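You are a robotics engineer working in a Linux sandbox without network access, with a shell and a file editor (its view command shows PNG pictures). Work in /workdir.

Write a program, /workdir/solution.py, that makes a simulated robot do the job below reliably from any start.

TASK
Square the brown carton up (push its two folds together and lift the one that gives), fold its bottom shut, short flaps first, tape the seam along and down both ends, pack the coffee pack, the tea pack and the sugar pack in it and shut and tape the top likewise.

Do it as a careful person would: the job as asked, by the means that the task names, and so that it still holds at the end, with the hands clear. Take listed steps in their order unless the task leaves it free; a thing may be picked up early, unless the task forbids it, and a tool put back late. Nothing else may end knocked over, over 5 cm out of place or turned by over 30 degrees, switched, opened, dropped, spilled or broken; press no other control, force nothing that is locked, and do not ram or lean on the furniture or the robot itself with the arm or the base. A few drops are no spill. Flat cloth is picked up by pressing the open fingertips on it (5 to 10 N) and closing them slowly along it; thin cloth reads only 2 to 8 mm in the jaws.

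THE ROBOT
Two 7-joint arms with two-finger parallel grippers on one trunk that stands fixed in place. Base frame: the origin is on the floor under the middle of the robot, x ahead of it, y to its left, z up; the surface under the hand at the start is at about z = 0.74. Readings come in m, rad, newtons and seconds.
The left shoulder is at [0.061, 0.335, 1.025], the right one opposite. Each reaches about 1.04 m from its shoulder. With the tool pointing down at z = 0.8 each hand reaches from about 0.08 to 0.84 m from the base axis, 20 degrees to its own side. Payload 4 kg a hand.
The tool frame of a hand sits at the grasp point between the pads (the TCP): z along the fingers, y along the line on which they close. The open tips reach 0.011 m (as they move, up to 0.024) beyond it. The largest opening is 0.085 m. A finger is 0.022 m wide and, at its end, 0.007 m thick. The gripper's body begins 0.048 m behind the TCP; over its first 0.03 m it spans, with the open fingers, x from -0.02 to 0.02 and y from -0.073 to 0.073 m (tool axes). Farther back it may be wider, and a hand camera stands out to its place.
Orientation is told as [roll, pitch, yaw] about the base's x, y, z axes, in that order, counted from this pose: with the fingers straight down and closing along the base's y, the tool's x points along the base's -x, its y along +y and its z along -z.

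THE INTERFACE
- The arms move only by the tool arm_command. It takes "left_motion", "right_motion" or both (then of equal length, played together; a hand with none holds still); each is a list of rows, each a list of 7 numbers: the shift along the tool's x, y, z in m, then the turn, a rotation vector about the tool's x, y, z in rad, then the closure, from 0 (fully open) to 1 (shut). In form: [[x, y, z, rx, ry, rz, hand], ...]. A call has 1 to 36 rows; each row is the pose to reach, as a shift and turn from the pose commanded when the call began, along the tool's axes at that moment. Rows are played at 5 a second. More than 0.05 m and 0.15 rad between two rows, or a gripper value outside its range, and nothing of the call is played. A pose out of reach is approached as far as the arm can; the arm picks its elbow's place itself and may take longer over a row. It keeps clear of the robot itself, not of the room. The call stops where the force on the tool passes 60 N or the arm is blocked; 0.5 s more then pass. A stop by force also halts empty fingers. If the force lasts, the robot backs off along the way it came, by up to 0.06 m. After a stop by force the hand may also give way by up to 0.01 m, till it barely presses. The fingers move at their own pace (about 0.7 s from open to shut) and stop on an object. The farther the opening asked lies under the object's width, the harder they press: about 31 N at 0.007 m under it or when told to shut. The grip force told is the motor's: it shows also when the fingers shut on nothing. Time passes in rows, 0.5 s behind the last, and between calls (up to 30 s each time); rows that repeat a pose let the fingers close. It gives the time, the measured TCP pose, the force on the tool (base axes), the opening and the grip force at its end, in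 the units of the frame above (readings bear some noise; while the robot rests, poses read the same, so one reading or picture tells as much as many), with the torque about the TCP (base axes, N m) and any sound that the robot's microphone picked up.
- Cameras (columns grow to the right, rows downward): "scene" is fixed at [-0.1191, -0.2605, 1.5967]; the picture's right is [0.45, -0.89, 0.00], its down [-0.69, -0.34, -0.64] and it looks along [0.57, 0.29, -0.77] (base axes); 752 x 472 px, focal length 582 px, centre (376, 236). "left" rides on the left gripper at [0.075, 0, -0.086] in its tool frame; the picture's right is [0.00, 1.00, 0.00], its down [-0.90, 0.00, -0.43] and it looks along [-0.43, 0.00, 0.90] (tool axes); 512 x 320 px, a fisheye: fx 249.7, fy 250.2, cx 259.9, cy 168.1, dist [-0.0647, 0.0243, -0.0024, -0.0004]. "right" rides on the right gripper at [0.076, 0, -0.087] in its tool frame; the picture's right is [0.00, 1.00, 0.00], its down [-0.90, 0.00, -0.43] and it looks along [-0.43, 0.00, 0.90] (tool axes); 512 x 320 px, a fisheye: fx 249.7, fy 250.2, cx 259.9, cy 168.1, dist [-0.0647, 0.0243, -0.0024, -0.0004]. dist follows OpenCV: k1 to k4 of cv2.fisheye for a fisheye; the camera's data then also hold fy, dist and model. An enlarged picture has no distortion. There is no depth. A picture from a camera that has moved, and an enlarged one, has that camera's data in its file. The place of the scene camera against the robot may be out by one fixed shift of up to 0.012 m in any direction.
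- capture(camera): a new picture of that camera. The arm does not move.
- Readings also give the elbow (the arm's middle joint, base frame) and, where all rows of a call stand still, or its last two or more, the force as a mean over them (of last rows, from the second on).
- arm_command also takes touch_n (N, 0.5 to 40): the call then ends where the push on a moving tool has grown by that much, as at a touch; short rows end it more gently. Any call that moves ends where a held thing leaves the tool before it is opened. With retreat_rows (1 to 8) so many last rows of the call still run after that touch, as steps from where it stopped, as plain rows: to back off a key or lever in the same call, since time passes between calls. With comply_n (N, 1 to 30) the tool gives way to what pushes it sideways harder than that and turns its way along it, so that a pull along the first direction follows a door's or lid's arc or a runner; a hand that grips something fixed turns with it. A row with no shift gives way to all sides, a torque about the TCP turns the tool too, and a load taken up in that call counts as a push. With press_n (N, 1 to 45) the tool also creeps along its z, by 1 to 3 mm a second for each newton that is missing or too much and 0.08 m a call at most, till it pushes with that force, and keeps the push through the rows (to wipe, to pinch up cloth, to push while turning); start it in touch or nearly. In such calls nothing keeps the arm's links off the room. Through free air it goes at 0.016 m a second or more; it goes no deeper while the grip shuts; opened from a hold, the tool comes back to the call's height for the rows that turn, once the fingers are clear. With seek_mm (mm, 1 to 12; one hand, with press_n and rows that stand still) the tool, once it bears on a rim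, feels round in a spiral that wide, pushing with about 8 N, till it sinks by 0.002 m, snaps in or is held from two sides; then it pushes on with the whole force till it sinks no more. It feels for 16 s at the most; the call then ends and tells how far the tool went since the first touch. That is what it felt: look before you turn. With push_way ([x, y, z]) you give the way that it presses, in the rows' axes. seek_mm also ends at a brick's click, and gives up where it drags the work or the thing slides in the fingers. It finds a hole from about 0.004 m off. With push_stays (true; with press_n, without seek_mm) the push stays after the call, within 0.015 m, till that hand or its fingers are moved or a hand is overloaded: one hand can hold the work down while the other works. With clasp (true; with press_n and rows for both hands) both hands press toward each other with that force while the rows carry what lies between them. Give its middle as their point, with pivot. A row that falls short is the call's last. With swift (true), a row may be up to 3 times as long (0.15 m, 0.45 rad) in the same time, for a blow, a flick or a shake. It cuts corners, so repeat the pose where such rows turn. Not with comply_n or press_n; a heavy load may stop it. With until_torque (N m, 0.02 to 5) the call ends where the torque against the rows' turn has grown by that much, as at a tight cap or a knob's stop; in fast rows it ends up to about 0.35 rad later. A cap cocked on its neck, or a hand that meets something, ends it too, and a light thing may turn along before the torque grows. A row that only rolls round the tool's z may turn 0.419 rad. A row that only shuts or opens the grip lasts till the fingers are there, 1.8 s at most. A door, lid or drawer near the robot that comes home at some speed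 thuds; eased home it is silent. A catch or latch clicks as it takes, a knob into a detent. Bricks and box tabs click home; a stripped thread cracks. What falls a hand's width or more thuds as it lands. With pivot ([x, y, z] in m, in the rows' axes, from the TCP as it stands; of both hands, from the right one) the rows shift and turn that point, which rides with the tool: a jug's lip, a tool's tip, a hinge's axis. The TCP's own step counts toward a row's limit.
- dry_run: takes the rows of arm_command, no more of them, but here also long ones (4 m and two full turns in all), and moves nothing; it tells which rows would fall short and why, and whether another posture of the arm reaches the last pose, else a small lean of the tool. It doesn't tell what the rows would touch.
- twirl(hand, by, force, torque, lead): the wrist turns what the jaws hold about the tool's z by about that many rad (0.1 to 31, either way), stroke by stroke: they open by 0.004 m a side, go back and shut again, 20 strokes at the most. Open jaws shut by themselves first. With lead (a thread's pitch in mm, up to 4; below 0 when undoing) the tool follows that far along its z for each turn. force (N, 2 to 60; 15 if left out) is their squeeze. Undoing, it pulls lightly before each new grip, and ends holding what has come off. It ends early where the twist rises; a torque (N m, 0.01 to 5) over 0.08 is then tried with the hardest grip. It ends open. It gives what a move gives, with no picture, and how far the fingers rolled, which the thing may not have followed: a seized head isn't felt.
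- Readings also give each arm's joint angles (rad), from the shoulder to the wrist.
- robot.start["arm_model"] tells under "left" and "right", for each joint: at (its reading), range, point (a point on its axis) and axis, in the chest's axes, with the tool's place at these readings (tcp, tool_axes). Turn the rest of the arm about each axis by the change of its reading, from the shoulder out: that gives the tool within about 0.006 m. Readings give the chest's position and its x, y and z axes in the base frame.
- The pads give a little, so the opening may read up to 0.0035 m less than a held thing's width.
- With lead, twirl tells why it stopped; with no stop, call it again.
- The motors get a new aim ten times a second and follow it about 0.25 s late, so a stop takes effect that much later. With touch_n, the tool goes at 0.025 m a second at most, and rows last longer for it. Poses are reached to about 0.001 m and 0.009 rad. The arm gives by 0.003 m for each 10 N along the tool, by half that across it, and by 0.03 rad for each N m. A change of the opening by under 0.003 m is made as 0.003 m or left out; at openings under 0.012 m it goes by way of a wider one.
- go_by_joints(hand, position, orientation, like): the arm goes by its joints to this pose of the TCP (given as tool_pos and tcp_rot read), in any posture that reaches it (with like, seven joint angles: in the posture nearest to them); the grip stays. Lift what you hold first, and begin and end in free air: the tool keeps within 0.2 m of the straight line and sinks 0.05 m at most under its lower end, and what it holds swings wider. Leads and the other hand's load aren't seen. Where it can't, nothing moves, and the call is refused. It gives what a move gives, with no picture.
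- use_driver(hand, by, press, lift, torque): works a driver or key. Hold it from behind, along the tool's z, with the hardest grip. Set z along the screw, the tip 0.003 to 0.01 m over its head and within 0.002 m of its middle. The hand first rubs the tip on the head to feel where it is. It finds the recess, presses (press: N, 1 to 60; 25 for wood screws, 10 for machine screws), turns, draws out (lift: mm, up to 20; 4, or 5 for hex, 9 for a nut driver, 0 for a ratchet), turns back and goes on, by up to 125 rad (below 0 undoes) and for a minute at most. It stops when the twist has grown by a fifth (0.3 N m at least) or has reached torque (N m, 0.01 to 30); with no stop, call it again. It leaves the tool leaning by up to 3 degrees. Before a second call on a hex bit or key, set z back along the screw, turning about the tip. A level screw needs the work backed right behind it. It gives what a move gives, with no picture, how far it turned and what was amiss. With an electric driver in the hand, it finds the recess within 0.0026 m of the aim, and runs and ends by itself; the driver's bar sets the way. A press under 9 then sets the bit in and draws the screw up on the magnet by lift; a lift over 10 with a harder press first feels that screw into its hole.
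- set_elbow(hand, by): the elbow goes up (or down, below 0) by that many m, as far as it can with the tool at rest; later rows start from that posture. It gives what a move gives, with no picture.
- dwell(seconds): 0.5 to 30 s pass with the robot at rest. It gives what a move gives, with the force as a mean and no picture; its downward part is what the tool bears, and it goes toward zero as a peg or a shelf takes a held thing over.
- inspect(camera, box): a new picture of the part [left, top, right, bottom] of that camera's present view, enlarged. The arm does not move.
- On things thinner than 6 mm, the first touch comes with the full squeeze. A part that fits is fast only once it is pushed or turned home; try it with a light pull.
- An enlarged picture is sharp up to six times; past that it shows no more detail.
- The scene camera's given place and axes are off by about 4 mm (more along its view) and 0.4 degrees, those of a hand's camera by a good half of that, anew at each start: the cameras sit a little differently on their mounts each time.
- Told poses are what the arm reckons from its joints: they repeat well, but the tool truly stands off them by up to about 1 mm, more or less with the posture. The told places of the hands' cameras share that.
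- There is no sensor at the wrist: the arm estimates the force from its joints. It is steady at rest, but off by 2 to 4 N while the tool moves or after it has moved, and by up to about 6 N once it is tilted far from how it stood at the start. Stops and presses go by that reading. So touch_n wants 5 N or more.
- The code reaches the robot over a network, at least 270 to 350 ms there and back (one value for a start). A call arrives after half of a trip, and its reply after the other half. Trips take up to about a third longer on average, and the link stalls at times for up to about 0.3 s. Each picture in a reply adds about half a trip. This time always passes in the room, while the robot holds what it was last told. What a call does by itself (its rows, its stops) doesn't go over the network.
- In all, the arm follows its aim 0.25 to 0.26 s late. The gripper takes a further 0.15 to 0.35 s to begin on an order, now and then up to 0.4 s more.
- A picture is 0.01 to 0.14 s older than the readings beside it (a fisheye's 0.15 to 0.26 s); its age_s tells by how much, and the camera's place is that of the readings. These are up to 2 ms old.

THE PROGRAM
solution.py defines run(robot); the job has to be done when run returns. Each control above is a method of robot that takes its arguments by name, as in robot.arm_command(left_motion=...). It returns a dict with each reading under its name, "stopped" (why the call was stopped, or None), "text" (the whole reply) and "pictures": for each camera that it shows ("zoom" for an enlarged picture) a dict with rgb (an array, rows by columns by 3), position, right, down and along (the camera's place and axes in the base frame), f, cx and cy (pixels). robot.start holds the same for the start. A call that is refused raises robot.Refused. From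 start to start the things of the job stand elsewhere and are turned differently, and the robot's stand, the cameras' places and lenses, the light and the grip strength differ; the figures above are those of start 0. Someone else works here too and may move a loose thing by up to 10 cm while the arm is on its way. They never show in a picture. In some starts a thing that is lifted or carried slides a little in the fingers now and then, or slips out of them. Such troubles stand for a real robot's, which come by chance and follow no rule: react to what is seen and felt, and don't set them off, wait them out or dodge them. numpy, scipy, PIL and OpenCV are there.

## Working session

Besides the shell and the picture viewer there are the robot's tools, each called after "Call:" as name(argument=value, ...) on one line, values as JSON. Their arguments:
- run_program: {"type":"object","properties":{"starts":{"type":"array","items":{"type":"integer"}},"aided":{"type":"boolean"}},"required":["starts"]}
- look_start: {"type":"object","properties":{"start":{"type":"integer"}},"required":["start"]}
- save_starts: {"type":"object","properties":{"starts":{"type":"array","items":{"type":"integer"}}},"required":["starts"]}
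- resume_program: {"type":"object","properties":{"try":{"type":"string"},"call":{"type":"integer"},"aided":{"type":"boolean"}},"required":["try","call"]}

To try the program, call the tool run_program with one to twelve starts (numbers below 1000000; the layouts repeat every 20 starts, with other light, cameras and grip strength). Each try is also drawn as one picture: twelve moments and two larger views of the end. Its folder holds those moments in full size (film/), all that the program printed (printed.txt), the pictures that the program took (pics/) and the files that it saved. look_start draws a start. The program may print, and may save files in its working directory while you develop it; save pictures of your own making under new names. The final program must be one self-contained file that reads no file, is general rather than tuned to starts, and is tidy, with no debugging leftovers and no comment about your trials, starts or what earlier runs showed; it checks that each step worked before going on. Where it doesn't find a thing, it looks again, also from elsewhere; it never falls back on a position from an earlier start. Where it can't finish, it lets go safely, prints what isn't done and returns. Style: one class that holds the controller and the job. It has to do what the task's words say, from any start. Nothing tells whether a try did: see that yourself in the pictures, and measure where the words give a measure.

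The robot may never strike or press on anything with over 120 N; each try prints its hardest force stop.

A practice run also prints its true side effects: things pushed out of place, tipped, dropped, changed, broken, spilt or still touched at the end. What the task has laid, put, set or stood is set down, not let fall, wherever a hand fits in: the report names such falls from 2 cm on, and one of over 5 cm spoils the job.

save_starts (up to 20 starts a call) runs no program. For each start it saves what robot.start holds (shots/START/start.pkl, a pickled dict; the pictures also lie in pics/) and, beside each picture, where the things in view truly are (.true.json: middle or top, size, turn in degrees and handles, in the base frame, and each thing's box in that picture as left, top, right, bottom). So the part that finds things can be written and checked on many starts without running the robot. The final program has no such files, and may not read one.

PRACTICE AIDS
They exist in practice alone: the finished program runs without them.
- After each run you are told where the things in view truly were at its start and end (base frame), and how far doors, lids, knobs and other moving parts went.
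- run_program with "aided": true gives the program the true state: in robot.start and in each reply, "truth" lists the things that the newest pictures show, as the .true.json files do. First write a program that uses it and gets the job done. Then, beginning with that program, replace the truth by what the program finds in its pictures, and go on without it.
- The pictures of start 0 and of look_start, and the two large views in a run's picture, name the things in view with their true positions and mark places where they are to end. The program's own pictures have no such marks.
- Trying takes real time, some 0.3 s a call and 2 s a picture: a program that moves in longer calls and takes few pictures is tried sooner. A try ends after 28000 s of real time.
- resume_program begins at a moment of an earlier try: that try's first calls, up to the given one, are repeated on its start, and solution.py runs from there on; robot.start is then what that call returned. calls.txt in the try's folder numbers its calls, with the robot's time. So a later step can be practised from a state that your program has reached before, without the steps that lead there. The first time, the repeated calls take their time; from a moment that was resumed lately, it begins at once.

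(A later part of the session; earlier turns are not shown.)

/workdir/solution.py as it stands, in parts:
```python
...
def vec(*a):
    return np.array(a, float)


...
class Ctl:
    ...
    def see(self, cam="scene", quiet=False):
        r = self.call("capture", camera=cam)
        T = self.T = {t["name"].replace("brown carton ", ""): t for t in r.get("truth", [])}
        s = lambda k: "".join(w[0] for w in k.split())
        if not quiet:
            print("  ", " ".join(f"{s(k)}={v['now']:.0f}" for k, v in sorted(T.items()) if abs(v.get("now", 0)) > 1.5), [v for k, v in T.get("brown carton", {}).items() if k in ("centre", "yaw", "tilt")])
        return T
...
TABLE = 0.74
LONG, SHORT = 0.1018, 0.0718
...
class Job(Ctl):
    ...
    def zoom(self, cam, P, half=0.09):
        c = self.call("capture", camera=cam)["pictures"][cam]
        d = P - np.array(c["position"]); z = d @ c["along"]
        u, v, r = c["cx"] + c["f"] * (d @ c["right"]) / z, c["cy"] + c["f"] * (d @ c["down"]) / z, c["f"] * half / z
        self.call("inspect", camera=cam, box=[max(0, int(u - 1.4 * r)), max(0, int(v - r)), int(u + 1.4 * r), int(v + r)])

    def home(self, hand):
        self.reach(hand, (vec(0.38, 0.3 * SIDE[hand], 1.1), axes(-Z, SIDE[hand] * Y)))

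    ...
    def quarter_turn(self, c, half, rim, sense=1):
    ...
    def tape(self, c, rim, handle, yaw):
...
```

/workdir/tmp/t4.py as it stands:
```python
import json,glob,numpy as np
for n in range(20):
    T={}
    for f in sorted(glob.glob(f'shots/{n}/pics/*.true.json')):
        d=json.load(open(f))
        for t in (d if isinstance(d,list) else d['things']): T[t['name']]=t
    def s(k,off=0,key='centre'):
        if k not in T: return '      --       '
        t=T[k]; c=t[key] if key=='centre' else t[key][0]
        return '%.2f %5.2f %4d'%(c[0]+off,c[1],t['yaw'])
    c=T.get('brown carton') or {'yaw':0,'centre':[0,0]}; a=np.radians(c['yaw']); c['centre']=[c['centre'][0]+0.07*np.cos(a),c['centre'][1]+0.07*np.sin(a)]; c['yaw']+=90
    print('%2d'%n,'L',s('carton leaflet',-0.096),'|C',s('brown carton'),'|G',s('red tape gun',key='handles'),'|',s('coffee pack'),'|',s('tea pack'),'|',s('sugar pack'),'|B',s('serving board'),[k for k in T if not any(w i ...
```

```bash
cd /workdir && cat dev/ctl.py && cat dev/steps2.py
```

```text
import re

import numpy as np
import cv2
from scipy.spatial.transform import Rotation

X, Y, Z = np.eye(3)
HANDS = ("left", "right")
SIDE = {"left": 1.0, "right": -1.0}
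DOWN = np.diag([-1.0, 1.0, -1.0])
rad = np.radians


def vec(*a):
    return np.array(a, float)


def unit(v):
    return np.asarray(v, float) / np.linalg.norm(v)


def turn(axis, angle):
    x, y, z = unit(axis)
    k = np.array([[0, -z, y], [z, 0, -x], [-y, x, 0]])
    return np.eye(3) + np.sin(angle) * k + (1 - np.cos(angle)) * k @ k


def rotvec(m):
    return Rotation.from_matrix(m).as_rotvec()


def heading(yaw):
    return vec(np.cos(yaw), np.sin(yaw), 0)


def axes(z, x):
    """Tool axes with the fingers along z and the camera on the side x."""
    z = unit(z)
    x = unit(x - z * (x @ z))
    return np.column_stack([x, np.cross(z, x), z])


def closure(opening):
    return float(np.clip(1 - opening / 0.085, 0, 1))


def tip_length(opening):
    """How far the fingertips reach beyond the TCP."""
    return float(np.interp(opening, [0, 0.02, 0.035, 0.05, 0.07, 0.085], [0.024, 0.0235, 0.0225, 0.0205, 0.016, 0.011]))


class Failed(Exception):
    pass


class Ctl:
    def __init__(self, robot):
        self.robot = robot
        self.now = dict(robot.start)
        self.model = robot.start.get("arm_model") or MODEL
        self.chest = np.array(robot.start.get("chest position", [0, 0, 1.0248]))
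        self.p, self.R, self.g = {}, {}, {}
        for hand in HANDS:
            self.p[hand], self.R[hand] = self.measured(hand)
            self.g[hand] = closure(self.opening(hand)) if self.now[hand + "_grip_force"] < 10 else 1.0

    def call(self, control, **args):
        reply = getattr(self.robot, control)(**args)
        self.now.update(reply)
        return reply

    def measured(self, hand):
        return (np.array(self.now[hand + "_tool_pos"]),
                Rotation.from_euler("xyz", self.now[hand + "_tcp_rot"]).as_matrix() @ DOWN)

    def opening(self, hand):
        return self.now[hand + "_gripper_width"]

    def force(self, hand):
        return np.array(self.now[hand + "_force"])

    def forward(self, hand, q):
        m = self.model[hand]
        R, t, points, spins = np.eye(3), self.chest, [], []
        for axis, point, at, angle in zip(m["axis"], np.array(m["point"]), m["at"], q):
            points.append(R @ point + t)
            spins.append(R @ axis)
            step = turn(axis, angle - at)
            R, t = R @ step, t + R @ (point - step @ point)
        return R @ m["tcp"] + t, R @ np.array(m["tool_axes"]).T, np.array(points), np.array(spins)

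    def inverse(self, hand, p, R, q, rounds=40):
        """Joint angles near q for a pose, elbow up and out, and how far they miss it."""
        low, high = np.array(self.model[hand]["range"]).T
        q = np.array(q, float)
        for k in range(rounds):
            at, facing, points, spins = self.forward(hand, q)
            miss = np.r_[p - at, 0.3 * rotvec(R @ facing.T)]
            J = np.vstack([np.cross(spins, at - points).T, 0.3 * spins.T])
            pinv = J.T @ np.linalg.inv(J @ J.T + 1e-4 * np.eye(6))
            step = pinv @ miss
            if k < rounds - 5:
                wish = -3 * ((2 * q - low - high) / (high - low)) ** 11
                wish[:3] += np.cross(spins[:3], points[3] - points[:3]) @ vec(0, 0.5 * SIDE[hand], 4)
                step += 0.15 * (np.eye(7) - pinv @ J) @ wish
            q = np.clip(q + step * min(1, 0.4 / (abs(step).max() + 1e-9)), low, high)
        return q, np.linalg.norm(miss)

    def posture(self, hand, poses):
        """The joint angles from which a list of poses is followed most comfortably, and their cost."""
        m = self.model[hand]
        low, high = np.array(m["range"]).T
        p, R = poses[0][:2]
        wrist = p - 0.309 * R[:, 2] - m["point"][1] - self.chest
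        swing = np.arctan2(wrist[1], wrist[0]) * np.sign(m["axis"][0][2])
        found = []
        for q5 in (0, 1.4, -1.4):
            for q7 in (-1.6, 1.6):
                first = q = self.inverse(hand, p, R, [swing, 0.5, 0, 1.4, q5, 1.2, q7])[0]
                costs = []
                for pose in poses:
                    q, miss = self.inverse(hand, pose[0], pose[1], q, 12)
                    tight = np.maximum(0, 0.6 - np.minimum(q - low, high - q))
                    costs.append(100 * miss + 3 * tight @ tight + 0.1 * abs(q[2]) + 0.1 * abs(q[4])
                                 + (q[1] < -0.3) + 0.5 * (q[5] < 0))
                found.append((max(costs), first))
        cost, q = min(found, key=lambda f: f[0])
        return q, cost

    def reach(self, hand, pose, then=()):
        """Go through free air to a pose, in a posture that suits the poses to come."""
        p, R = pose[:2]
        q, cost = self.posture(hand, [pose, *then])
        try:
            reply = self.call("go_by_joints", hand=hand, position=p.tolist(), like=q.tolist(),
                              orientation=Rotation.from_matrix(R @ DOWN).as_euler("xyz").tolist())
            self.p[hand], self.R[hand] = self.measured(hand) if reply["stopped"] else (p, R)
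            if cost > 0.5 or reply["stopped"]: self.note("reach", hand, np.round(q, 1), round(cost, 2), reply["stopped"] or "")
        except self.robot.Refused as e:
            self.note("   refused", hand, str(e)[:200])
            self.move(hand, p, R)
        if len(pose) > 2 and closure(pose[2]) != self.g[hand]:
            self.move(hand, opening=pose[2])

    def play(self, rows, **options):
        """Play rows of (position, axes, closure) for one or both hands; tell what stopped them."""
        count = max(map(len, rows.values()))
        rows = {hand: r + r[-1:] * (count - len(r)) for hand, r in rows.items()}
        self.heard = ""
        for first in range(0, count, 36):
            motions = {}
            for hand, r in rows.items():
                back = self.R[hand].T
                motions[hand + "_motion"] = [np.r_[back @ (p - self.p[hand]), rotvec(back @ R), g].tolist()
                                             for p, R, g in r[first:first + 36]]
            reply = self.call("arm_command", **motions, **options)
            for hand, r in rows.items():
                self.p[hand], self.R[hand], self.g[hand] = r[first:first + 36][-1]
                if reply["stopped"] or hand + " hand out of reach" in reply["text"]:
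                    self.p[hand], self.R[hand] = self.measured(hand)
            for l in reply["text"].split("\n"):
                if any(k in l for k in ("reach", "sound", "heard", "slid", "short")): self.note("   !", l[:220])
            if reply["stopped"]:
                self.note("   stop", reply["stopped"][:200] if "touch_n" not in options else "touch")
                if "left the tool" in reply["stopped"] and not any(self.opening(h) < 0.003 for h in rows):
                    row = first + int(re.search(r"row (\d+)", reply["stopped"]).group(1))
                    return self.follow({h: [(p, R, 0.085 * (1 - g)) for p, R, g in r[row - 1:]] for h, r in rows.items()}, **options)
                return reply["stopped"]
        return None

    def follow(self, poses, speed=0.2, spin=0.6, **options):
        """Lead the hands together through lists of poses, at so many m and rad a second."""
        rows = {hand: [] for hand in poses}
        last = {hand: (self.p[hand], self.R[hand], self.g[hand]) for hand in poses}
        for group in zip(*poses.values()):
            legs = {}
            for hand, pose in zip(poses, group):
                p, R, g = last[hand]
                last[hand] = (pose[0], pose[1], closure(pose[2]) if len(pose) > 2 else g)
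                legs[hand] = (p, R, pose[0] - p, rotvec(pose[1] @ R.T))
            count = max(max(np.linalg.norm(shift) / speed, np.linalg.norm(w) / spin) for _, _, shift, w in legs.values())
            count = max(1, int(np.ceil(5 * count - 1e-6)))
            for hand, (p, R, shift, w) in legs.items():
                rows[hand] += [(p + shift * s, Rotation.from_rotvec(w * s).as_matrix() @ R, last[hand][2])
                               for s in np.arange(1, count + 1) / count]
        return self.play(rows, **options)

    def move(self, hand, p=None, R=None, opening=None, **options):
        pose = (self.p[hand] if p is None else p, self.R[hand] if R is None else R)
        return self.follow({hand: [pose if opening is None else pose + (opening,)]}, **options)

    def shift(self, hand, by, **options):
        return self.move(hand, self.p[hand] + by, **options)

    def shift_both(self, left, right, **options):
        return self.follow({h: [(self.p[h] + by, self.R[h])] for h, by in zip(HANDS, (left, right))}, **options)

    def rest(self, seconds=0.5):
        self.call("dwell", seconds=seconds)

    def note(self, *a):
        print(*a)

    def sh(self, tag, *hands):
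        L = self.now
        print(tag, f"t{L['time']:.0f}", *[f"|{h[0]} {np.round(L[h+'_tool_pos'],4).tolist()} F{L[h+'_force']} w{L[h+'_gripper_width']}" for h in hands or HANDS])

    def q(self):
        print("   q", *[np.round(self.now[h + "_joint angles"], 1).tolist() for h in HANDS])

    def see(self, cam="scene", quiet=False):
        r = self.call("capture", camera=cam)
        T = self.T = {t["name"].replace("brown carton ", ""): t for t in r.get("truth", [])}
        s = lambda k: "".join(w[0] for w in k.split())
        if not quiet:
            print("  ", " ".join(f"{s(k)}={v['now']:.0f}" for k, v in sorted(T.items()) if abs(v.get("now", 0)) > 1.5), [v for k, v in T.get("brown carton", {}).items() if k in ("centre", "yaw", "tilt")])
        return T
MODEL={'left': {'at': [0.12811, 0.75643, 0.94405, 1.17967, -0.59202, 1.47533, -2.41815], 'range': [[-3.05433, 3.05433], [-2.19911, 2.19911], [-3.05433, 3.05433], [0.03491, 2.53073], [-3.05433, 3.05433], [-2.04204, 2.04204], [-3.05433, 3.05433]], 'point': [[0.06, 0.33, -0.1284], [0.0607, 0.3353, 0.0], [0.2047, 0.3232, 0.153], [0.3512, 0.3006, 0.3024], [0.51, 0.4337, 0.2791], [0.5892, 0.5033, 0.269], [0.5893, 0.5033, 0.1016]], 'axis': [[0.0, 0.0, -1.0], [0.1278, 0.9918, 0.0], [0.6808, -0.0877, 0.7272], [-0.5092, 0.657, 0.5559], [0.7463, 0.6588, -0.095], [-0.6618, 0.7497, 0.0004], [-0.0001, 0.0005, -1.0]], 'slides': [False, False, False, False, False, False, False], 'tcp': [0.5893, 0.5034, -0.0405], 'tool_axes': [[-1.0, 0.0003, 0.0001], [0.0003, 1.0, 0.0005], [-0.0001, 0.0005, -1.0]]}, 'right': {'at': [0.27489, 0.39584, -0.43197, 1.31947, 0.16319, 1.46084, 2.44503], 'range': [[-3.05433, 3.05433], [-2.19911, 2.19911], [-3.05433, 3.05433], [0.03491, 2.53073], [-3.05433, 3.05433], [-2.04204, 2.04204], [-3.05433, 3.05433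]], 'point': [[0.06, -0.33, -0.1284], [0.0615, -0.3352, 0.0], [0.1413, -0.3193, 0.1941], [0.2154, -0.2924, 0.3892], [0.3706, -0.1548, 0.3674], [0.4513, -0.0872, 0.3558], [0.4512, -0.0871, 0.1883]], 'axis': [[0.0, 0.0, 1.0], [-0.2714, 0.9625, 0.0], [-0.3712, -0.1046, -0.9226], [-0.6183, 0.7692, 0.1615], [-0.7634, -0.6366, 0.1097], [-0.6405, 0.768, -0.0001], [0.0, 0.0, 1.0]], 'slides': [False, False, False, False, False, False, False], 'tcp': [0.4512, -0.0871, 0.0463], 'tool_axes': [[-1.0, 0.0016, 0.0], [0.0016, 1.0, 0.0], [0.0, 0.0, -1.0]]}}
TABLE = 0.74
LONG, SHORT = 0.1018, 0.0718
ROLLER = vec(0.177, 0.0325, 0.001)


def leaning(out, lean, camera):
    """Axes of a hand that points down and leans toward `out` by so many degrees."""
    return axes(-Z * np.cos(rad(lean)) - out * np.sin(rad(lean)), camera)


def tip_at(point, R, opening, edge=0.0):
    """The pose that has the fingertips at a point: their middle, or their edge on the camera's side (1) or the other (-1)."""
    return point - 0.011 * edge * R[:, 0] - tip_length(opening) * R[:, 2], R, opening


def raised(pose, by):
    return (pose[0] + by * Z, *pose[1:])


class Job(Ctl):
    def both(self, poses, **options):
        return self.follow({h: poses(h) for h in HANDS}, **options)

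    def one(self, hand, *poses, **options):
        return self.follow({hand: poses}, **options)

    def zoom(self, cam, P, half=0.09):
        c = self.call("capture", camera=cam)["pictures"][cam]
        d = P - np.array(c["position"]); z = d @ c["along"]
        u, v, r = c["cx"] + c["f"] * (d @ c["right"]) / z, c["cy"] + c["f"] * (d @ c["down"]) / z, c["f"] * half / z
        self.call("inspect", camera=cam, box=[max(0, int(u - 1.4 * r)), max(0, int(v - r)), int(u + 1.4 * r), int(v + r)])

    def home(self, hand):
        self.reach(hand, (vec(0.38, 0.3 * SIDE[hand], 1.1), axes(-Z, SIDE[hand] * Y)))

    def roll_over(self, middle, z0, z1, roll0, roll1):
        """Clasp the carton's end walls and turn it about the line between the hands."""
        opening, squeeze, air = 0.045, -0.0075, TABLE + 0.17
        def pose(hand, z, roll, tilt, gap):
            out = SIDE[hand] * Y
            level = turn(Y, rad(roll)) @ axes(-out, Z)
            upper = np.sign(level[2, 0])
            edge = middle + out * (LONG + gap) + z * Z + 0.011 * upper * level[:, 0]
            return tip_at(edge, level @ turn(Y, -upper * rad(tilt)), opening, upper)
        turning = lambda h: [pose(h, air, r, 0, squeeze) for r in np.linspace(roll0, roll1, 13)]
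        for h in HANDS:
            self.reach(h, pose(h, z0 + 0.13, roll0, 30, 0.06), [pose(h, z0, roll0, 30, 0), *turning(h), pose(h, z1, roll1, 30, 0)])
        self.both(lambda h: [pose(h, z0, roll0, 30, 0.025)]); self.q()
        self.both(lambda h: [pose(h, z0, roll0, 30, squeeze)], speed=0.04); self.sh("clasp"); self.see()
        self.both(lambda h: [pose(h, z0 + 0.04, roll0, 30, squeeze), pose(h, air, roll0, 15, squeeze), pose(h, air, roll0, 0, squeeze)], speed=0.1, spin=0.4); self.sh("up")
        self.both(turning, spin=0.5); self.sh("turned"); self.see(); self.q()
        self.both(lambda h: [pose(h, air, roll1, 15, squeeze), pose(h, z1 + 0.02, roll1, 30, squeeze)], speed=0.1, spin=0.4)
        self.both(lambda h: [pose(h, z1, roll1, 30, squeeze)], speed=0.04); self.sh("down")
        self.both(lambda h: [pose(h, z1, roll1, 30, 0.01)], speed=0.04)
        self.both(lambda h: [pose(h, z1, roll1, 30, 0.04), pose(h, z1 + 0.15, roll1, 30, 0.08)]); self.see()

    def quarter_turn(self, c, half, rim, sense=1):
        def pose(hand, angle, gap, up=0.0):
            out = SIDE[hand] * turn(Z, rad(sense * angle)) @ Y
            return tip_at(c + (half + gap) * out + (rim - 0.03 + up) * Z, leaning(out, 4, -out), 0.06, 1)
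        arc = lambda h: [pose(h, a, -0.003) for a in range(0, 91, 10)]
        for h in HANDS:
            self.reach(h, pose(h, 0, 0.025, 0.13), arc(h))
        self.both(lambda h: [pose(h, 0, 0.025)])
        self.both(lambda h: [pose(h, 0, -0.003)], speed=0.04); self.sh("clasp")
        self.both(arc, spin=0.4)
        self.both(lambda h: [pose(h, 90, 0.012)], speed=0.04)
        self.both(lambda h: [pose(h, 90, 0.012, 0.05), pose(h, 75, 0.04, 0.09), pose(h, 50, 0.06, 0.13), pose(h, 25, 0.06, 0.13), pose(h, 0, 0.06, 0.13)]); self.see()

    def short_flaps(self, c, rim, over):
        def pose(hand, angle):
            out, a = SIDE[hand] * Y, rad(angle)
            along, face = -out * np.sin(a) + Z * np.cos(a), out * np.cos(a) + Z * np.sin(a)
            at = c + 0.1 * out + (rim - 0.0035) * Z + np.interp(angle, [68, 88], [0.056, 0.042]) * along + 0.0035 * face
            return tip_at(at, leaning(out, 15, out), 0.0, np.interp(angle, [68, 88], [-1, 1]))
        for h in HANDS:
            self.reach(h, raised(pose(h, -20), 0.06))
        self.both(lambda h: [pose(h, -20)])
        self.both(lambda h: [pose(h, a) for a in [*range(-10, over, 10), over]], speed=0.05); self.sh("short"); self.see()
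        self.rest(6)
        self.both(lambda h: [pose(h, a) for a in range(over - 10, int(0.6 * over) - 20, -10)], speed=0.05)
        self.shift_both(vec(0, 0.03, 0.08), vec(0, -0.03, 0.08))

    def long_flaps(self, c, rim, stack=None):
        def pose(hand, angle, up=0.0):
            out, a = SIDE[hand] * Y, rad(angle)
            along, face = -out * np.sin(a) + Z * np.cos(a), out * np.cos(a) + Z * np.sin(a)
            at = c + 0.07 * out + (rim + up) * Z + np.interp(angle, [58, 72], [0.052, 0.032]) * along + 0.0035 * face
            return tip_at(at, leaning(out, 25, out), 0.04, np.interp(angle, [58, 72], [-1, 1]))
        fold = lambda h: [*(pose(h, a) for a in range(-10, 91, 10)), pose(h, 90, -0.008)]
        pin = lambda up: tip_at(c + 0.026 * Y + (rim + up) * Z, leaning(Y, 5, Y), 0.085)
        self.reach("right", pose("right", -20, 0.06), fold("right"))
        if stack is None:
            self.reach("left", pose("left", -20, 0.06), fold("left"))
            self.both(lambda h: [pose(h, -20)])
            self.both(fold, speed=0.05); self.sh("long"); self.see()
        else:
            self.reach("left", pin(0.11), [pin(0)])
            self.one("left", pin(0.05), pin(0), speed=0.06); self.sh("pin", "left"); self.see()
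            self.one("left", pin(-0.03), speed=0.02, touch_n=15); self.sh("pin", "left"); self.see()
            self.one("right", pose("right", -20))
            self.one("right", *fold("right"), speed=0.05); self.sh("right"); self.see()
            self.one("left", pin(0.095), pose("left", -20, 0.05), pose("left", -20), speed=0.1)
            self.one("left", *fold("left"), speed=0.05); self.sh("left"); self.see()
        self.rest(4)
        self.shift_both(vec(0, 0.02, 0.05), vec(0, -0.02, 0.05), speed=0.05)
        self.shift_both(vec(0, 0.03, 0.06), vec(0, -0.15, 0.06)); self.see()

    def gun_pose(self, roller, lean, sag=0):
        a = rad(lean)
        x, y = -Z * np.cos(a) + X * np.sin(a), -X * np.cos(a) - Z * np.sin(a)
        G = np.column_stack([x, y, np.cross(x, y)])
        return roller - G @ ROLLER, G @ turn(Y, rad(sag))

    def tape(self, c, rim, handle, yaw):
        top = rim + 0.0025
        hold = lambda up: tip_at(c - 0.06 * X + (top + up) * Z, leaning(-X, 25, X), 0.06, -1)
        gun = lambda x, z, lean=0: self.gun_pose(c + x * X + (top + z) * Z, lean)
        grip = (handle + 0.061 * heading(yaw) + 0.001 * Z, axes(-Z, heading(yaw)))
        def st(tag):
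            L = self.now; p, R = self.measured("right")
            print(tag, np.round((p - self.p["right"]) * 1000, 1).tolist(), L["right_force"], L["right_ft_torque"][1], L["right_gripper_width"])
        self.reach("right", raised(grip, 0.2) + (0.05,), [grip, gun(0.14, -0.06), gun(-0.09, 0.01, -12)])
        self.reach("left", hold(0.1), [hold(0)])
        self.one("left", hold(0.06), hold(-0.008), speed=0.05); self.sh("hold", "left"); self.see()
        self.one("right", grip, speed=0.1); self.move("right", opening=0); self.sh("grip", "right"); self.see("right", True)
        high = raised(grip, 0.2)
        self.one("right", high, speed=0.1); self.see("right", True)
        p, R = gun(0.135, 0.03)
        spot = vec(c[0] + 0.05, c[1] - 0.2, 1.02)
        self.one("right", (spot, axes(-Z, X)), (spot, R), speed=0.15, spin=0.5); self.q()
        self.one("right", (vec(p[0], spot[1], p[2]), R), (p, R), gun(0.135, -0.065), speed=0.15); st("ready"); self.q()
        self.one("right", gun(0.104, -0.065), speed=0.02); st("on")
        self.one("right", gun(0.104, -0.005), speed=0.02); st("wall")
        self.one("right", gun(0.104, 0.003), gun(0.102, 0.011), gun(0.092, 0.009), speed=0.02); st("corner")
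        z = 0.008
        for x in (0.06, 0.03, -0.01, -0.05, -0.09):
            self.one("right", gun(x, z), speed=0.03); st((x, round(z, 4)))
            z += np.clip((self.force("right")[2] + 5.4 - 9) / 4000, -0.002, 0.002)
            if x == 0.03:
                self.one("left", hold(0.03), (hold(0.12)[0] + 0.22 * Y, *hold(0)[1:]))
        self.one("right", gun(-0.09, 0.03), gun(-0.07, 0.12, -25), speed=0.08); st("cut")
        self.one("right", (vec(*spot[:2], self.p["right"][2]), R), (spot, R), (spot, axes(-Z, X)), high, raised(grip, 0.02), speed=0.15, spin=0.5)
        self.one("right", grip, speed=0.03); self.sh("down", "right")
        self.move("right", opening=0.05); self.one("right", high); self.see()

    def pack(self, at, yaw, size, to, side, floor):
        hand = "left"
        grip = max(size[2] - 0.004, 0.028)
        def route(facing, swing):
            R = lambda s: axes(-Z, heading(facing + s * swing))
            a, b = vec(at[0], at[1], TABLE + grip), vec(to[0], to[1], floor + grip)
            air = TABLE + 0.2 + grip
            stage = vec(min(a[0], 0.55), max(a[1], 0.26), air)
            return [(vec(a[0] - 0.02, a[1], 0.86), R(0)), (a, R(0)), (vec(a[0], a[1], 0.83), R(0)), (stage, R(0)),
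                    *((vec(*(stage + s * (b - stage))[:2], air), R(s)) for s in (0.25, 0.5, 0.75, 1)), (b, R(1))]
        routes = [route(f, (side * np.pi / 2 - f) % (2 * np.pi) - k) for f in (yaw, yaw + np.pi) for k in (0, 2 * np.pi)]
        best = min(routes, key=lambda r: self.posture(hand, r)[1])
        self.reach(hand, best[3] + (0.085,), best)
        self.one(hand, best[0]); self.one(hand, best[1], speed=0.1); self.move(hand, opening=size[1] - 0.01); self.sh("pack", hand)
        self.one(hand, *best[2:-1], speed=0.15); self.see(hand, True)
        self.one(hand, raised(best[-1], 0.015), speed=0.08); self.sh("in", hand)
        self.one(hand, raised(best[-1], -0.012), speed=0.02, touch_n=6); self.sh("down", hand); print(best[-1][0])
        self.move(hand, opening=size[1] + 0.01); self.one(hand, best[-2], speed=0.1); self.see(hand, True); self.see()
```

```bash
cd /workdir && cat dev/sq_ok.py && cat dev/steps.py && cat dev/r.py && cat lib.py v.py off.py mk.sh t && tail -30 runs/016_start5/solution.py && ./t tmp/t4.py
```

```text
def run(robot):
    j=Job(robot); u=Y
    T=j.see(quiet=True); cc=T['brown carton']['centre']; print(cc, T['brown carton']['yaw'])
    A=vec(0.45,cc[1]+0.1,TABLE); B=A-0.2*u+0.0035*Z
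    def finger(h,edge,t):
        o=SIDE[h]*u; R=axes(-Z*np.cos(t)-o*np.sin(t),o)
        return edge+0.011*R[:,0]-tip_length(.05)*R[:,2],R,0.05
    def stop(th,s=0,up=0):
        t=rad(np.interp(th,[40,105],[7,32]))
        h=0.0006+0.022*np.sin(t)
        off=0.0035*np.sin(rad(min(th,90)))+max(0,(h-0.0035)*np.tan(rad(th-90)) if th>90 else 0)
        return finger('left',A+(off-s)*u+(h+up)*Z,t)
    def push(th,s=0,down=0):
        a=rad(th); along=-np.cos(a)*u+np.sin(a)*Z
        t=rad(np.interp(th,[50,90],[20,0]))
        return finger('right',B+0.14*along+0.0005*Z+s*u-down*Z,t)
    j.shift_both(0.04*Z,0.04*Z)
    j.shift('right',0.1*Z); j.reach('right',*push(2,-0.015,-0.15)[:2],0.05)
    j.follow({'left':[stop(0,-0.01,0.04),stop(0,-0.01,0.004)],'right':[push(2,-0.015,-0.04),push(2,-0.015,-0.004)]},speed=0.08)
    j.follow({'left':[stop(0,-0.004)],'right':[push(2,-0.004)]},speed=0.02); j.sh('at')
    def go(L,**o):
        j.follow({'left':[stop(t,s) for t,s,d in L],'right':[push(t,s,d) for t,s,d in L]},**o); j.sh(L[-1][0]); j.see()
    go([(2,0.005,0)],speed=0.02)
    go([(6,0.007,0),(6,0.011,0)],speed=0.02)
    go([(6,0.016,0)],speed=0.02)
    go([(12,0.016,0.001),(20,0.010,0.001)],speed=0.03)
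    go([(30,0.007,0.002),(40,0.006,0.002)],speed=0.03)
    go([(50,0.005,0.002),(60,0.005,0.003),(70,0.004,0.003),(80,0.004,0.004),(90,0.003,0.004)],speed=0.04)
    go([(100,0.002,0.005),(105,0.002,0.005)],speed=0.04)
    j.move('left',*stop(105,-0.01,0.002),speed=0.01); j.sh('left off'); j.see()
    j.move('left',*stop(105,-0.12,0.05)); j.see()
    ths=[110,115,120,125,130,135,140,145]
    j.follow({'right':[push(t,0,0.004) for t in ths]},speed=0.04); j.sh(145); j.see()
    j.follow({'right':[push(t,0,0.003) for t in range(140,89,-5)]},speed=0.04); j.sh(90); j.see()
    j.shift('right',vec(0,-0.03,0.03),speed=0.05); j.see()
TABLE = 0.74
class Job(Ctl):
    def carry_pack(self, at, yaw, height, to, to_yaw):
        hand = "left"
        best = min(((self.posture(hand, at, axes(-Z, heading(yaw + k)))[1], k) for k in (0, np.pi)))[1]
        R = axes(-Z, heading(yaw + best))
        p = vec(at[0], at[1], TABLE + 0.028)
        self.reach(hand, p + 0.12 * Z, R, 0.085)
        self.move(hand, p); self.move(hand, opening=0.0); self.shift(hand, 0.08 * Z)
        d = (to_yaw - yaw + np.pi / 2) % np.pi - np.pi / 2
        self.move(hand, vec(to[0], to[1], p[2] + 0.08), turn(Z, d) @ R)
        self.shift(hand, -0.08 * Z, speed=0.1); self.move(hand, opening=0.085); self.shift(hand, 0.12 * Z)

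    def slide(self, c, yaw, goal):
        def pose(hand, c, yaw, z):
            u = heading(yaw + np.pi / 2)
            return c + SIDE[hand] * 0.11 * u + (z + tip_length(0.06)) * Z, axes(-Z, SIDE[hand] * u)
        for hand in HANDS:
            self.reach(hand, *pose(hand, c, yaw, 0.15), 0.06)
        self.follow({h: [pose(h, c, yaw, 0.022)] for h in HANDS})
        for hand in HANDS:
            self.shift(hand, -0.025 * Z, speed=0.01, touch_n=7); self.sh("press", hand)
        z = {h: self.p[h][2] - TABLE - tip_length(0.06) - 0.0015 for h in HANDS}
        self.follow({h: [pose(h, c + (goal - c) * s, yaw * (1 - s), z[h]) for s in np.linspace(0, 1, 9)] for h in HANDS}, speed=0.05, spin=0.3)
        self.sh("slid")
        self.shift_both(0.04 * Z, 0.04 * Z)

    def square(self, c, over=145, resume=False):
        u = Y
        A = c + 0.172 * u
        B = A - 0.202 * u + 0.003 * Z
        w = 0.04
        def stop(theta, back=0.0, up=0.0):
            t = rad(max(0, theta - 60))
            R = axes(-Z * np.cos(t) - u * np.sin(t), u)
            edge = A + (0.023 + back) * u + (0.0015 + up) * Z
            return edge - 0.011 * R[:, 0] - tip_length(0.05) * R[:, 2], R
        def hook(theta, back=0.0, up=0.0):
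            th = rad(theta)
            along = np.cos(th) * u - np.sin(th) * Z
            out = -np.sin(th) * u - np.cos(th) * Z
            C = B - 0.14 * along + 0.003 * out
            t = rad(30) if theta <= 90 else np.arcsin(0.5 * np.sin(th))
            R = axes(u * np.sin(t) - Z * np.cos(t), X)
            n = u * np.cos(t) + Z * np.sin(t)
            if theta <= 60:
                P = C + np.interp(theta, [2, 10, 60], [0.0, 0.004, 0.013]) * R[:, 2]
            else:
                P = C + np.interp(theta, [60, 90, 145], [0.013, 0.018, 0.016]) * along
            return P + n * w / 2 - tip_length(w) * R[:, 2] - back * u + up * Z, R
        if not resume:
            self.move("left", *stop(0, 0.01, 0.06), 0.05); self.move("left", *stop(0, 0.01))
            self.shift("right", 0.1 * Z)
            self.reach("right", *hook(2, 0.012, 0.14), w); self.move("right", *hook(2, 0.012, 0.01))
            self.move("right", *hook(2, 0.012), speed=0.02); self.sh("down")
        self.follow({"left": [stop(0)], "right": [hook(2)]}, speed=0.02); self.sh("in")
        self.shift("right", 0.02 * u, speed=0.005, touch_n=7); self.sh("pushed")
        dy = self.p["right"][1] - hook(2)[0][1] + 0.0015
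        hook0 = hook
        hook = lambda t, up=0.0: hook0(t, -dy * np.interp(t, [20, 60], [1, 0]), up)
        for ths in ([4, 6], [8, 10], [15, 20], [25, 30], [35, 40, 45, 50, 55, 60], [65, 70, 75, 80, 85, 90]):
            self.follow({"left": [stop(t) for t in ths], "right": [hook(t) for t in ths]}, speed=0.04); self.sh(ths[-1])
            if ths[-1] in (20, 90): self.see()
        self.shift("right", -0.015 * Z, speed=0.01, touch_n=7); self.sh("clamp")
        dz = self.p["right"][2] - hook(90)[0][2] - 0.002
        self.move("right", *hook(90, up=dz)); self.sh("clamp")
        self.move("left", *stop(90, 0.04, 0.02)); self.shift("left", vec(0, 0.1, 0.16)); self.see()
        ths = np.arange(95, over + 1, 5)
        self.follow({"right": [hook(t, up=dz) for t in ths]}, speed=0.05); self.sh("over"); self.see()
        self.follow({"right": [hook(t, up=dz) for t in ths[::-1]]}, speed=0.05); self.sh("back"); self.see()
        self.shift("right", vec(0, -0.03, 0.04), speed=0.05); self.see()
        self.rest(20); self.see()
def run(robot):
    j=Job(robot)
    c=vec(0.4535,0.018,0); rim=TABLE+0.1045
    j.home('right')
    j.pack((0.324,0.219),rad(125),(0.09,0.052,0.04),c+0.046*Y,-1,TABLE+0.0075)
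    j.pack((0.76,0.201),0,(0.085,0.05,0.038),c-0.049*Y,1,TABLE+0.0075)
    j.pack((0.668,0.156),rad(117),(0.088,0.054,0.032),c,1,TABLE+0.0475)
    j.zoom('scene',c+rim*Z,0.14)
    j.short_flaps(c,rim,108)
    j.quarter_turn(c,LONG,rim)
    j.zoom('scene',c+rim*Z,0.14)
    j.long_flaps(c,rim,True)
    j.zoom('scene',c+rim*Z,0.14)
import json, numpy as np, cv2
from PIL import Image
def load(f):
    d=json.load(open(f.replace('.png','.json')))
    d={k:(np.array(v) if isinstance(v,list) else v) for k,v in d.items()}
    d['rgb']=np.array(Image.open(f).convert('RGB'))
    return d
def project(c,P):
    P=np.asarray(P,float); d=P-c['position']
    x=d@c['right']; y=d@c['down']; z=d@c['along']
    if c.get('model')=='fisheye':
        r=np.hypot(x,y); th=np.arctan2(r,z); k=c['dist']
        td=th*(1+k[0]*th**2+k[1]*th**4+k[2]*th**6+k[3]*th**8)
        s=td/np.maximum(r,1e-9)
        return np.stack([c['cx']+c['f']*x*s,c['cy']+c['fy']*y*s],-1)
    return np.stack([c['cx']+c['f']*x/z,c['cy']+c['f']*y/z],-1)
def plane(c,O,U,V,w,h,res):
    u,v=np.meshgrid(np.arange(int(w/res))*res,np.arange(int(h/res))*res)
    P=np.array(O)+u[...,None]*np.array(U)+v[...,None]*np.array(V)
    q=project(c,P).astype(np.float32)
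    return cv2.remap(c['rgb'],q[...,0],q[...,1],cv2.INTER_CUBIC)
def montage(fs,cols,out,scale=1):
    ims=[Image.open(f).convert('RGB') if isinstance(f,str) else Image.fromarray(f) for f in fs]
    w=max(i.width for i in ims);h=max(i.height for i in ims)
    W=Image.new('RGB',(w*cols,h*((len(ims)+cols-1)//cols)))
    for k,i in enumerate(ims): W.paste(i,((k%cols)*w,(k//cols)*h))
    if scale!=1: W=W.resize((int(W.width*scale),int(W.height*scale)),Image.LANCZOS)
    W.save(out)
import sys,glob
from lib import *
d=sorted(glob.glob('runs/*'))[-1] if sys.argv[1]=='.' else glob.glob('runs/'+sys.argv[1]+'*')[0]
f=[x for x in sorted(glob.glob(d+'/pics/*.png')) if not x.split('/')[-1].startswith('000')]
a=sys.argv[2:]+[None]*4
if a[0] and a[0]!='all': f=[x for x in f if any(k in x.split('/')[-1] for k in a[0].split(','))]
if a[3]: f=eval('f['+a[3]+']') if ':' in a[3] else [f[int(i)] for i in a[3].split(',')]
print([x.split('/')[-1] for x in f])
montage(f,int(a[1] or 3),'tmp/a.png',float(a[2] or 1))
import sys,pickle
import numpy as np
exec(open('/workdir/dev/ctl.py').read())
class R0: pass
def ctl(n=5):
    r=R0(); r.start=pickle.load(open(f'/workdir/shots/{n}/start.pkl','rb')); return Ctl(r)
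def track(j,hand,poses,q=None,show=True):
    if q is None: q,_=j.posture(hand,*poses[0][:2])
    low,high=np.array(j.model[hand]['range']).T; out=[];worst=9;wm=0
    for p in poses:
        q,m=j.inverse(hand,p[0],p[1],q,20); out.append(q); worst=min(worst,np.minimum(q-low,high-q).min()); wm=max(wm,m)
    if show: print(hand,'margin %.2f miss %.4f'%(worst,wm),np.round(out[0],1),np.round(out[len(out)//2],1),np.round(out[-1],1))
    return out
#!/bin/bash
cat dev/ctl.py dev/steps2.py dev/$1 > solution.py
#!/bin/bash
cd /workdir; PYTHONPATH=$PYTHONPATH:/workdir python3 "$@"
        path = [at(a, 0.004) for a in np.linspace(0, angle, 7)]
        self.reach("left", at(0, 0.08) + (0.06,), path)
        self.move("left", *at(0, 0)); self.move("left", opening=0); self.sh("pinch", "left"); self.see()
        self.follow({"left": path + [at(angle, 0)]}, speed=0.08); self.see()
        self.move("left", opening=0.04); self.shift("left", 0.06 * Z); self.see()

    def short_flaps(self, c, rim, over=138):
        def pose(hand, angle, up=0.0):
            out = SIDE[hand] * X
            a, lean = rad(angle), rad(12)
            R = axes(-Z * np.cos(lean) - out * np.sin(lean), out)
            along, face = -out * np.sin(a) + Z * np.cos(a), out * np.cos(a) + Z * np.sin(a)
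            corner = np.interp(angle, [68, 88], [-0.011, 0.011])
            at = c + 0.1 * out + (rim - 0.0035 + up) * Z + np.interp(angle, [68, 88], [0.056, 0.042]) * along + 0.0035 * face
            return at - corner * R[:, 0] - tip_length(0) * R[:, 2], R, 0.0
        for h in HANDS:
            self.reach(h, pose(h, -20, 0.08))
        self.both(lambda h: [pose(h, -20)])
        for angles in (range(-10, 50, 10), range(50, 100, 10), [*range(100, over, 10), over]):
            self.both(lambda h: [pose(h, a) for a in angles], speed=0.05); self.sh(angles[-1]); self.see()
        self.both(lambda h: [pose(h, a) for a in range(over - 10, 70, -10)], speed=0.05)
        self.shift_both(0.13 * Z, 0.13 * Z); self.see()
def run(robot):
    j=Job(robot)
    j.shift_both(0.1*Z,0.1*Z)
    c=vec(0.454,0.0165,0)
    j.roll_over(c,0.1035,TABLE+0.0735,TABLE+0.1225,30,120)
    j.shift('right',-0.1*Y)
    j.spin(c,np.pi/2)
    j.short_flaps(c,TABLE+0.173)
 0 L 0.61 -0.10  -94 |C 0.34 -0.07   -6 |G       --        | 0.53  0.17 -167 | 0.36  0.20 -129 | 0.53  0.27  118 |B 0.43  0.52  -90 []
 1 L 0.65 -0.11  -98 |C 0.41 -0.20   21 |G 0.44 -0.50    3 | 0.38  0.07   88 | 0.36  0.18 -127 | 0.50  0.08  101 |B 0.48  0.41  -90 []
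 2 L       --        |C 0.60 -0.08    4 |G 0.44 -0.36    3 | 0.44  0.18   91 | 0.70  0.23  -75 | 0.56  0.23 -179 |B 0.58  0.52  -90 []
 3 L 0.73 -0.23  -91 |C 0.49 -0.32    8 |G 0.43 -0.60    1 | 0.44  0.13 -164 | 0.61 -0.09  145 | 0.47 -0.06  156 |B 0.53  0.36  -90 []
 4 L       --        |C 0.45 -0.23  -23 |G 0.41 -0.55   16 | 0.40  0.05   16 | 0.35  0.19   96 | 0.51  0.11  -91 |B       --        []
 5 L 0.67 -0.15  -92 |C 0.46 -0.12   14 |G 0.36 -0.42    0 | 0.32  0.22  125 | 0.45  0.13  -40 | 0.67  0.16  117 |B 0.48  0.47  -90 []
 6 L 0.74 -0.18  -90 |C       --        |G       --        | 0.49  0.11    6 | 0.49  0.20  -88 | 0.66  0.05  102 |B       --        []
 7 L       --        |C 0.53 -0.18   36 |G 0.59 -0.55    9 | 0.43  0.09 -125 | 0.61  0.07  173 | 0.65  0.20   62 |B       --        []
 8 L       --        |C 0.56 -0.14    9 |G       --        | 0.41  0.09   87 | 0.47  0.20 -149 | 0.68  0.10  -84 |B       --        []
 9 L 0.73 -0.10  -92 |C 0.48 -0.09   36 |G       --        | 0.52  0.15  -46 | 0.65  0.25  115 | 0.64  0.12   24 |B 0.53  0.47  -90 []
10 L       --        |C 0.41 -0.18    3 |G       --        | 0.40  0.17   95 | 0.56  0.08  105 | 0.68  0.17  131 |B 0.53  0.41  -90 []
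11 L 0.80 -0.24  -96 |C       --        |G 0.51 -0.54   10 | 0.48  0.04  -29 | 0.64  0.10  -83 | 0.74  0.05   76 |B 0.63  0.36  -90 []
12 L 0.69 -0.14  -90 |C 0.53 -0.13  -13 |G 0.43 -0.45   25 | 0.37  0.11    2 | 0.36  0.23  166 | 0.53  0.14  -40 |B 0.48  0.47  -90 []
13 L       --        |C 0.51 -0.17  -20 |G       --        | 0.44  0.06 -172 | 0.49  0.19   65 | 0.68  0.15 -170 |B 0.53  0.41  -90 []
14 L 0.67 -0.08  -84 |C 0.49 -0.16   -3 |G 0.54 -0.48    5 | 0.39  0.13   52 | 0.46  0.24   15 | 0.65  0.22 -135 |B 0.53  0.47  -90 []
15 L 0.66 -0.38  -89 |C 0.43 -0.22  -10 |G 0.38 -0.62   12 | 0.37  0.01  171 | 0.56  0.07  -80 | 0.35  0.10   10 |B 0.48  0.32  -90 []
16 L       --        |C 0.48 -0.17  -10 |G       --        | 0.34  0.18   42 | 0.45  0.08   96 | 0.55  0.09 -145 |B       --        []
17 L       --        |C 0.54 -0.14   -1 |G       --        | 0.39  0.18  109 | 0.51  0.19  -45 | 0.73  0.13   21 |B       --        []
18 L 0.60 -0.28  -91 |C 0.45 -0.21    3 |G 0.33 -0.52   -9 | 0.28  0.10   50 | 0.39  0.07  136 | 0.58  0.07  178 |B 0.43  0.36  -90 []
19 L       --        |C 0.47 -0.07    9 |G 0.46 -0.39    5 | 0.40  0.17  105 | 0.64  0.20  -14 | 0.67 -0.03  -90 |B 0.53  0.47  -90 []
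```

```bash
cd /workdir
cat > dev/r.py <<'EOF'
def run(robot):
    j=Job(robot)
    rim=TABLE+0.1045
    for k in range(2):
        T=j.see(quiet=True); cc=T['brown carton']; print(cc)
        G=[v for n,v in T.items() if 'tape' in n and 'handles' in v]
        print(G)
        c=vec(0.454,0.021,0) if k==0 else c
        j.tape(c,rim,vec(0.366,-0.427,0.769),0.0)
        j.zoom('scene',c+rim*Z,0.14)
        if k==0:
            j.quarter_turn(c,SHORT,rim); j.quarter_turn(c,LONG,rim)
            j.zoom('scene',c+rim*Z,0.14)
    j.home('left'); j.home('right')
    j.zoom('scene',c+rim*Z,0.14)
EOF
./mk.sh r.py; tail -30 runs/032_start5/solution.py; cat shots/5/pics/000_scene.true.json | head -c 5000
```

```text
    def pack(self, at, yaw, size, to, side, floor):
        hand = "left"
        grip = max(size[2] - 0.004, 0.028)
        def route(facing, swing):
            R = lambda s: axes(-Z, heading(facing + s * swing))
            a, b = vec(at[0], at[1], TABLE + grip), vec(to[0], to[1], floor + grip)
            air = TABLE + 0.2 + grip
            return [(vec(a[0], a[1], 0.9), R(0)), (a, R(0)), (vec(a[0], a[1], air), R(0)),
                    *((vec(*(a + s * (b - a))[:2], air), R(s)) for s in (0.25, 0.5, 0.75, 1)), (b, R(1))]
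        routes = [route(f, (side * np.pi / 2 - f) % (2 * np.pi) - k) for f in (yaw, yaw + np.pi) for k in (0, 2 * np.pi)]
        best = min(routes, key=lambda r: self.posture(hand, r)[1])
        self.reach(hand, raised(best[0], 0.08) + (0.085,), best)
        self.one(hand, best[1], speed=0.1); self.move(hand, opening=size[1] - 0.01); self.sh("pack", hand)
        self.one(hand, *best[2:-1], speed=0.15); self.see(hand, True)
        self.one(hand, raised(best[-1], 0.015), speed=0.08); self.sh("in", hand)
        self.one(hand, raised(best[-1], -0.012), speed=0.02, touch_n=6); self.sh("down", hand); print(best[-1][0])
        self.move(hand, opening=size[1] + 0.01); self.one(hand, best[-2], speed=0.1); self.see(hand, True); self.see()
def run(robot):
    j=Job(robot)
    c=vec(0.4535,0.017,0); rim=TABLE+0.173
    j.tape(c,rim,vec(0.364,-0.425,0.769),0)
    g=j.see(quiet=True)['red tape gun']
    j.quarter_turn(c,SHORT,rim)
    j.quarter_turn(c,LONG,rim)
    j.zoom('scene',c+rim*Z,0.14)
    j.tape(c,rim,np.array(g['handles'][0]),rad(g['yaw']))
    j.quarter_turn(c,SHORT,rim)
    j.zoom('scene',c+rim*Z,0.14)
    j.roll_over(c,TABLE+0.10,TABLE+0.0755,180,0)
    j.zoom('scene',c+rim*Z,0.14)
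{"time_s": 0.0, "things": [{"name": "brown carton", "centre": [0.446, -0.056, 0.742], "size": [0.2, 0.101, 0.004], "yaw": -76.0, "tilt": 0, "foot_top_z": [0.74, 0.743], "box": [351, 246, 464, 306]}, {"name": "coffee pack", "centre": [0.324, 0.219, 0.76], "size": [0.09, 0.052, 0.04], "yaw": 125.0, "tilt": 0, "foot_top_z": [0.74, 0.78], "box": [210, 315, 286, 388]}, {"name": "brown carton inside", "top": [0.403, -0.067, 0.813], "size": [0.188, 0.128], "yaw": -76.0}, {"name": "tea pack", "centre": [0.453, 0.131, 0.759], "size": [0.085, 0.05, 0.038], "yaw": -40.0, "tilt": 0, "foot_top_z": [0.74, 0.778], "box": [271, 226, 332, 294]}, {"name": "sugar pack", "centre": [0.668, 0.156, 0.756], "size": [0.088, 0.054, 0.032], "yaw": 117.0, "tilt": 0, "foot_top_z": [0.74, 0.772], "box": [243, 111, 308, 170]}, {"name": "brown carton back wall", "centre": [0.48, -0.191, 0.751], "moves": "turns", "axis": [-0.97, -0.24, 0.0], "pivot": [0.504, -0.288, 0.749], "now": 178.0, "shut_open": [90.0, 0.0], "box": [434, 172, 579, 272]}, {"name": "brown carton back top flap", "centre": [0.564, -0.17, 0.751], "handles": [[0.59, -0.164, 0.751]], "moves": "turns", "axis": [-0.24, 0.97, 0.0], "pivot": [0.529, -0.179, 0.751], "now": 0.0, "shut_open": [90.0, 0.0], "box": [419, 137, 546, 213]}, {"name": "brown carton back bottom flap", "centre": [0.396, -0.212, 0.751], "handles": [[0.378, -0.25, 0.751]], "moves": "turns", "axis": [0.24, -0.97, 0.0], "pivot": [0.431, -0.204, 0.751], "now": 0.0, "shut_open": [90.0, 0.0], "box": [464, 226, 599, 312]}, {"name": "brown carton front top flap", "centre": [0.53, -0.035, 0.742], "handles": [[0.556, -0.028, 0.742]], "moves": "turns", "axis": [0.24, -0.97, 0.0], "pivot": [0.495, -0.043, 0.742], "now": 0.0, "shut_open": [90.0, 0.0], "box": [338, 178, 436, 243]}, {"name":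 "carton leaflet", "centre": [0.766, -0.149, 0.873], "size": [0.42, 0.193, 0.265], "yaw": -92.0, "tilt": 0, "foot_top_z": [0.74, 1.005], "box": [317, 0, 580, 134]}, {"name": "brown carton left wall", "centre": [0.438, -0.026, 0.748], "moves": "turns", "axis": [-0.97, -0.24, 0.0], "pivot": [0.456, -0.094, 0.749], "now": 2.0, "shut_open": [90.0, 0.0], "box": [352, 216, 461, 303]}, {"name": "red tape gun", "centre": [0.457, -0.407, 0.769], "size": [0.307, 0.125, 0.058], "yaw": 0.0, "tilt": 0, "foot_top_z": [0.74, 0.798], "handles": [[0.364, -0.425, 0.769]], "box": [596, 114, 702, 308]}, {"name": "brown carton left top flap", "centre": [0.518, -0.006, 0.748], "handles": [[0.545, 0.0, 0.748]], "moves": "turns", "axis": [-0.24, 0.97, -0.03], "pivot": [0.484, -0.015, 0.748], "now": 0.0, "shut_open": [90.0, 0.0], "box": [339, 179, 434, 247]}, {"name": "brown carton front bottom flap", "centre": [0.362, -0.077, 0.742], "handles": [[0.328, -0.052, 0.742]], "moves": "turns", "axis": [-0.24, 0.97, 0.0], "pivot": [0.397, -0.068, 0.742], "now": 0.0, "shut_open": [90.0, 0.0], "box": [379, 272, 516, 349]}, {"name": "brown carton left bottom flap", "centre": [0.359, -0.047, 0.748], "handles": [[0.338, -0.075, 0.749]], "moves": "turns", "axis": [0.24, -0.97, 0.03], "pivot": [0.393, -0.038, 0.748], "now": 0.0, "shut_open": [90.0, 0.0], "box": [377, 269, 479, 346]}, {"name": "serving board", "centre": [0.48, 0.465, 0.748], "size": [0.236, 0.33, 0.016], "yaw": -90.0, "tilt": 0, "foot_top_z": [0.74, 0.756], "box": [0, 167, 163, 394]}]}
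```

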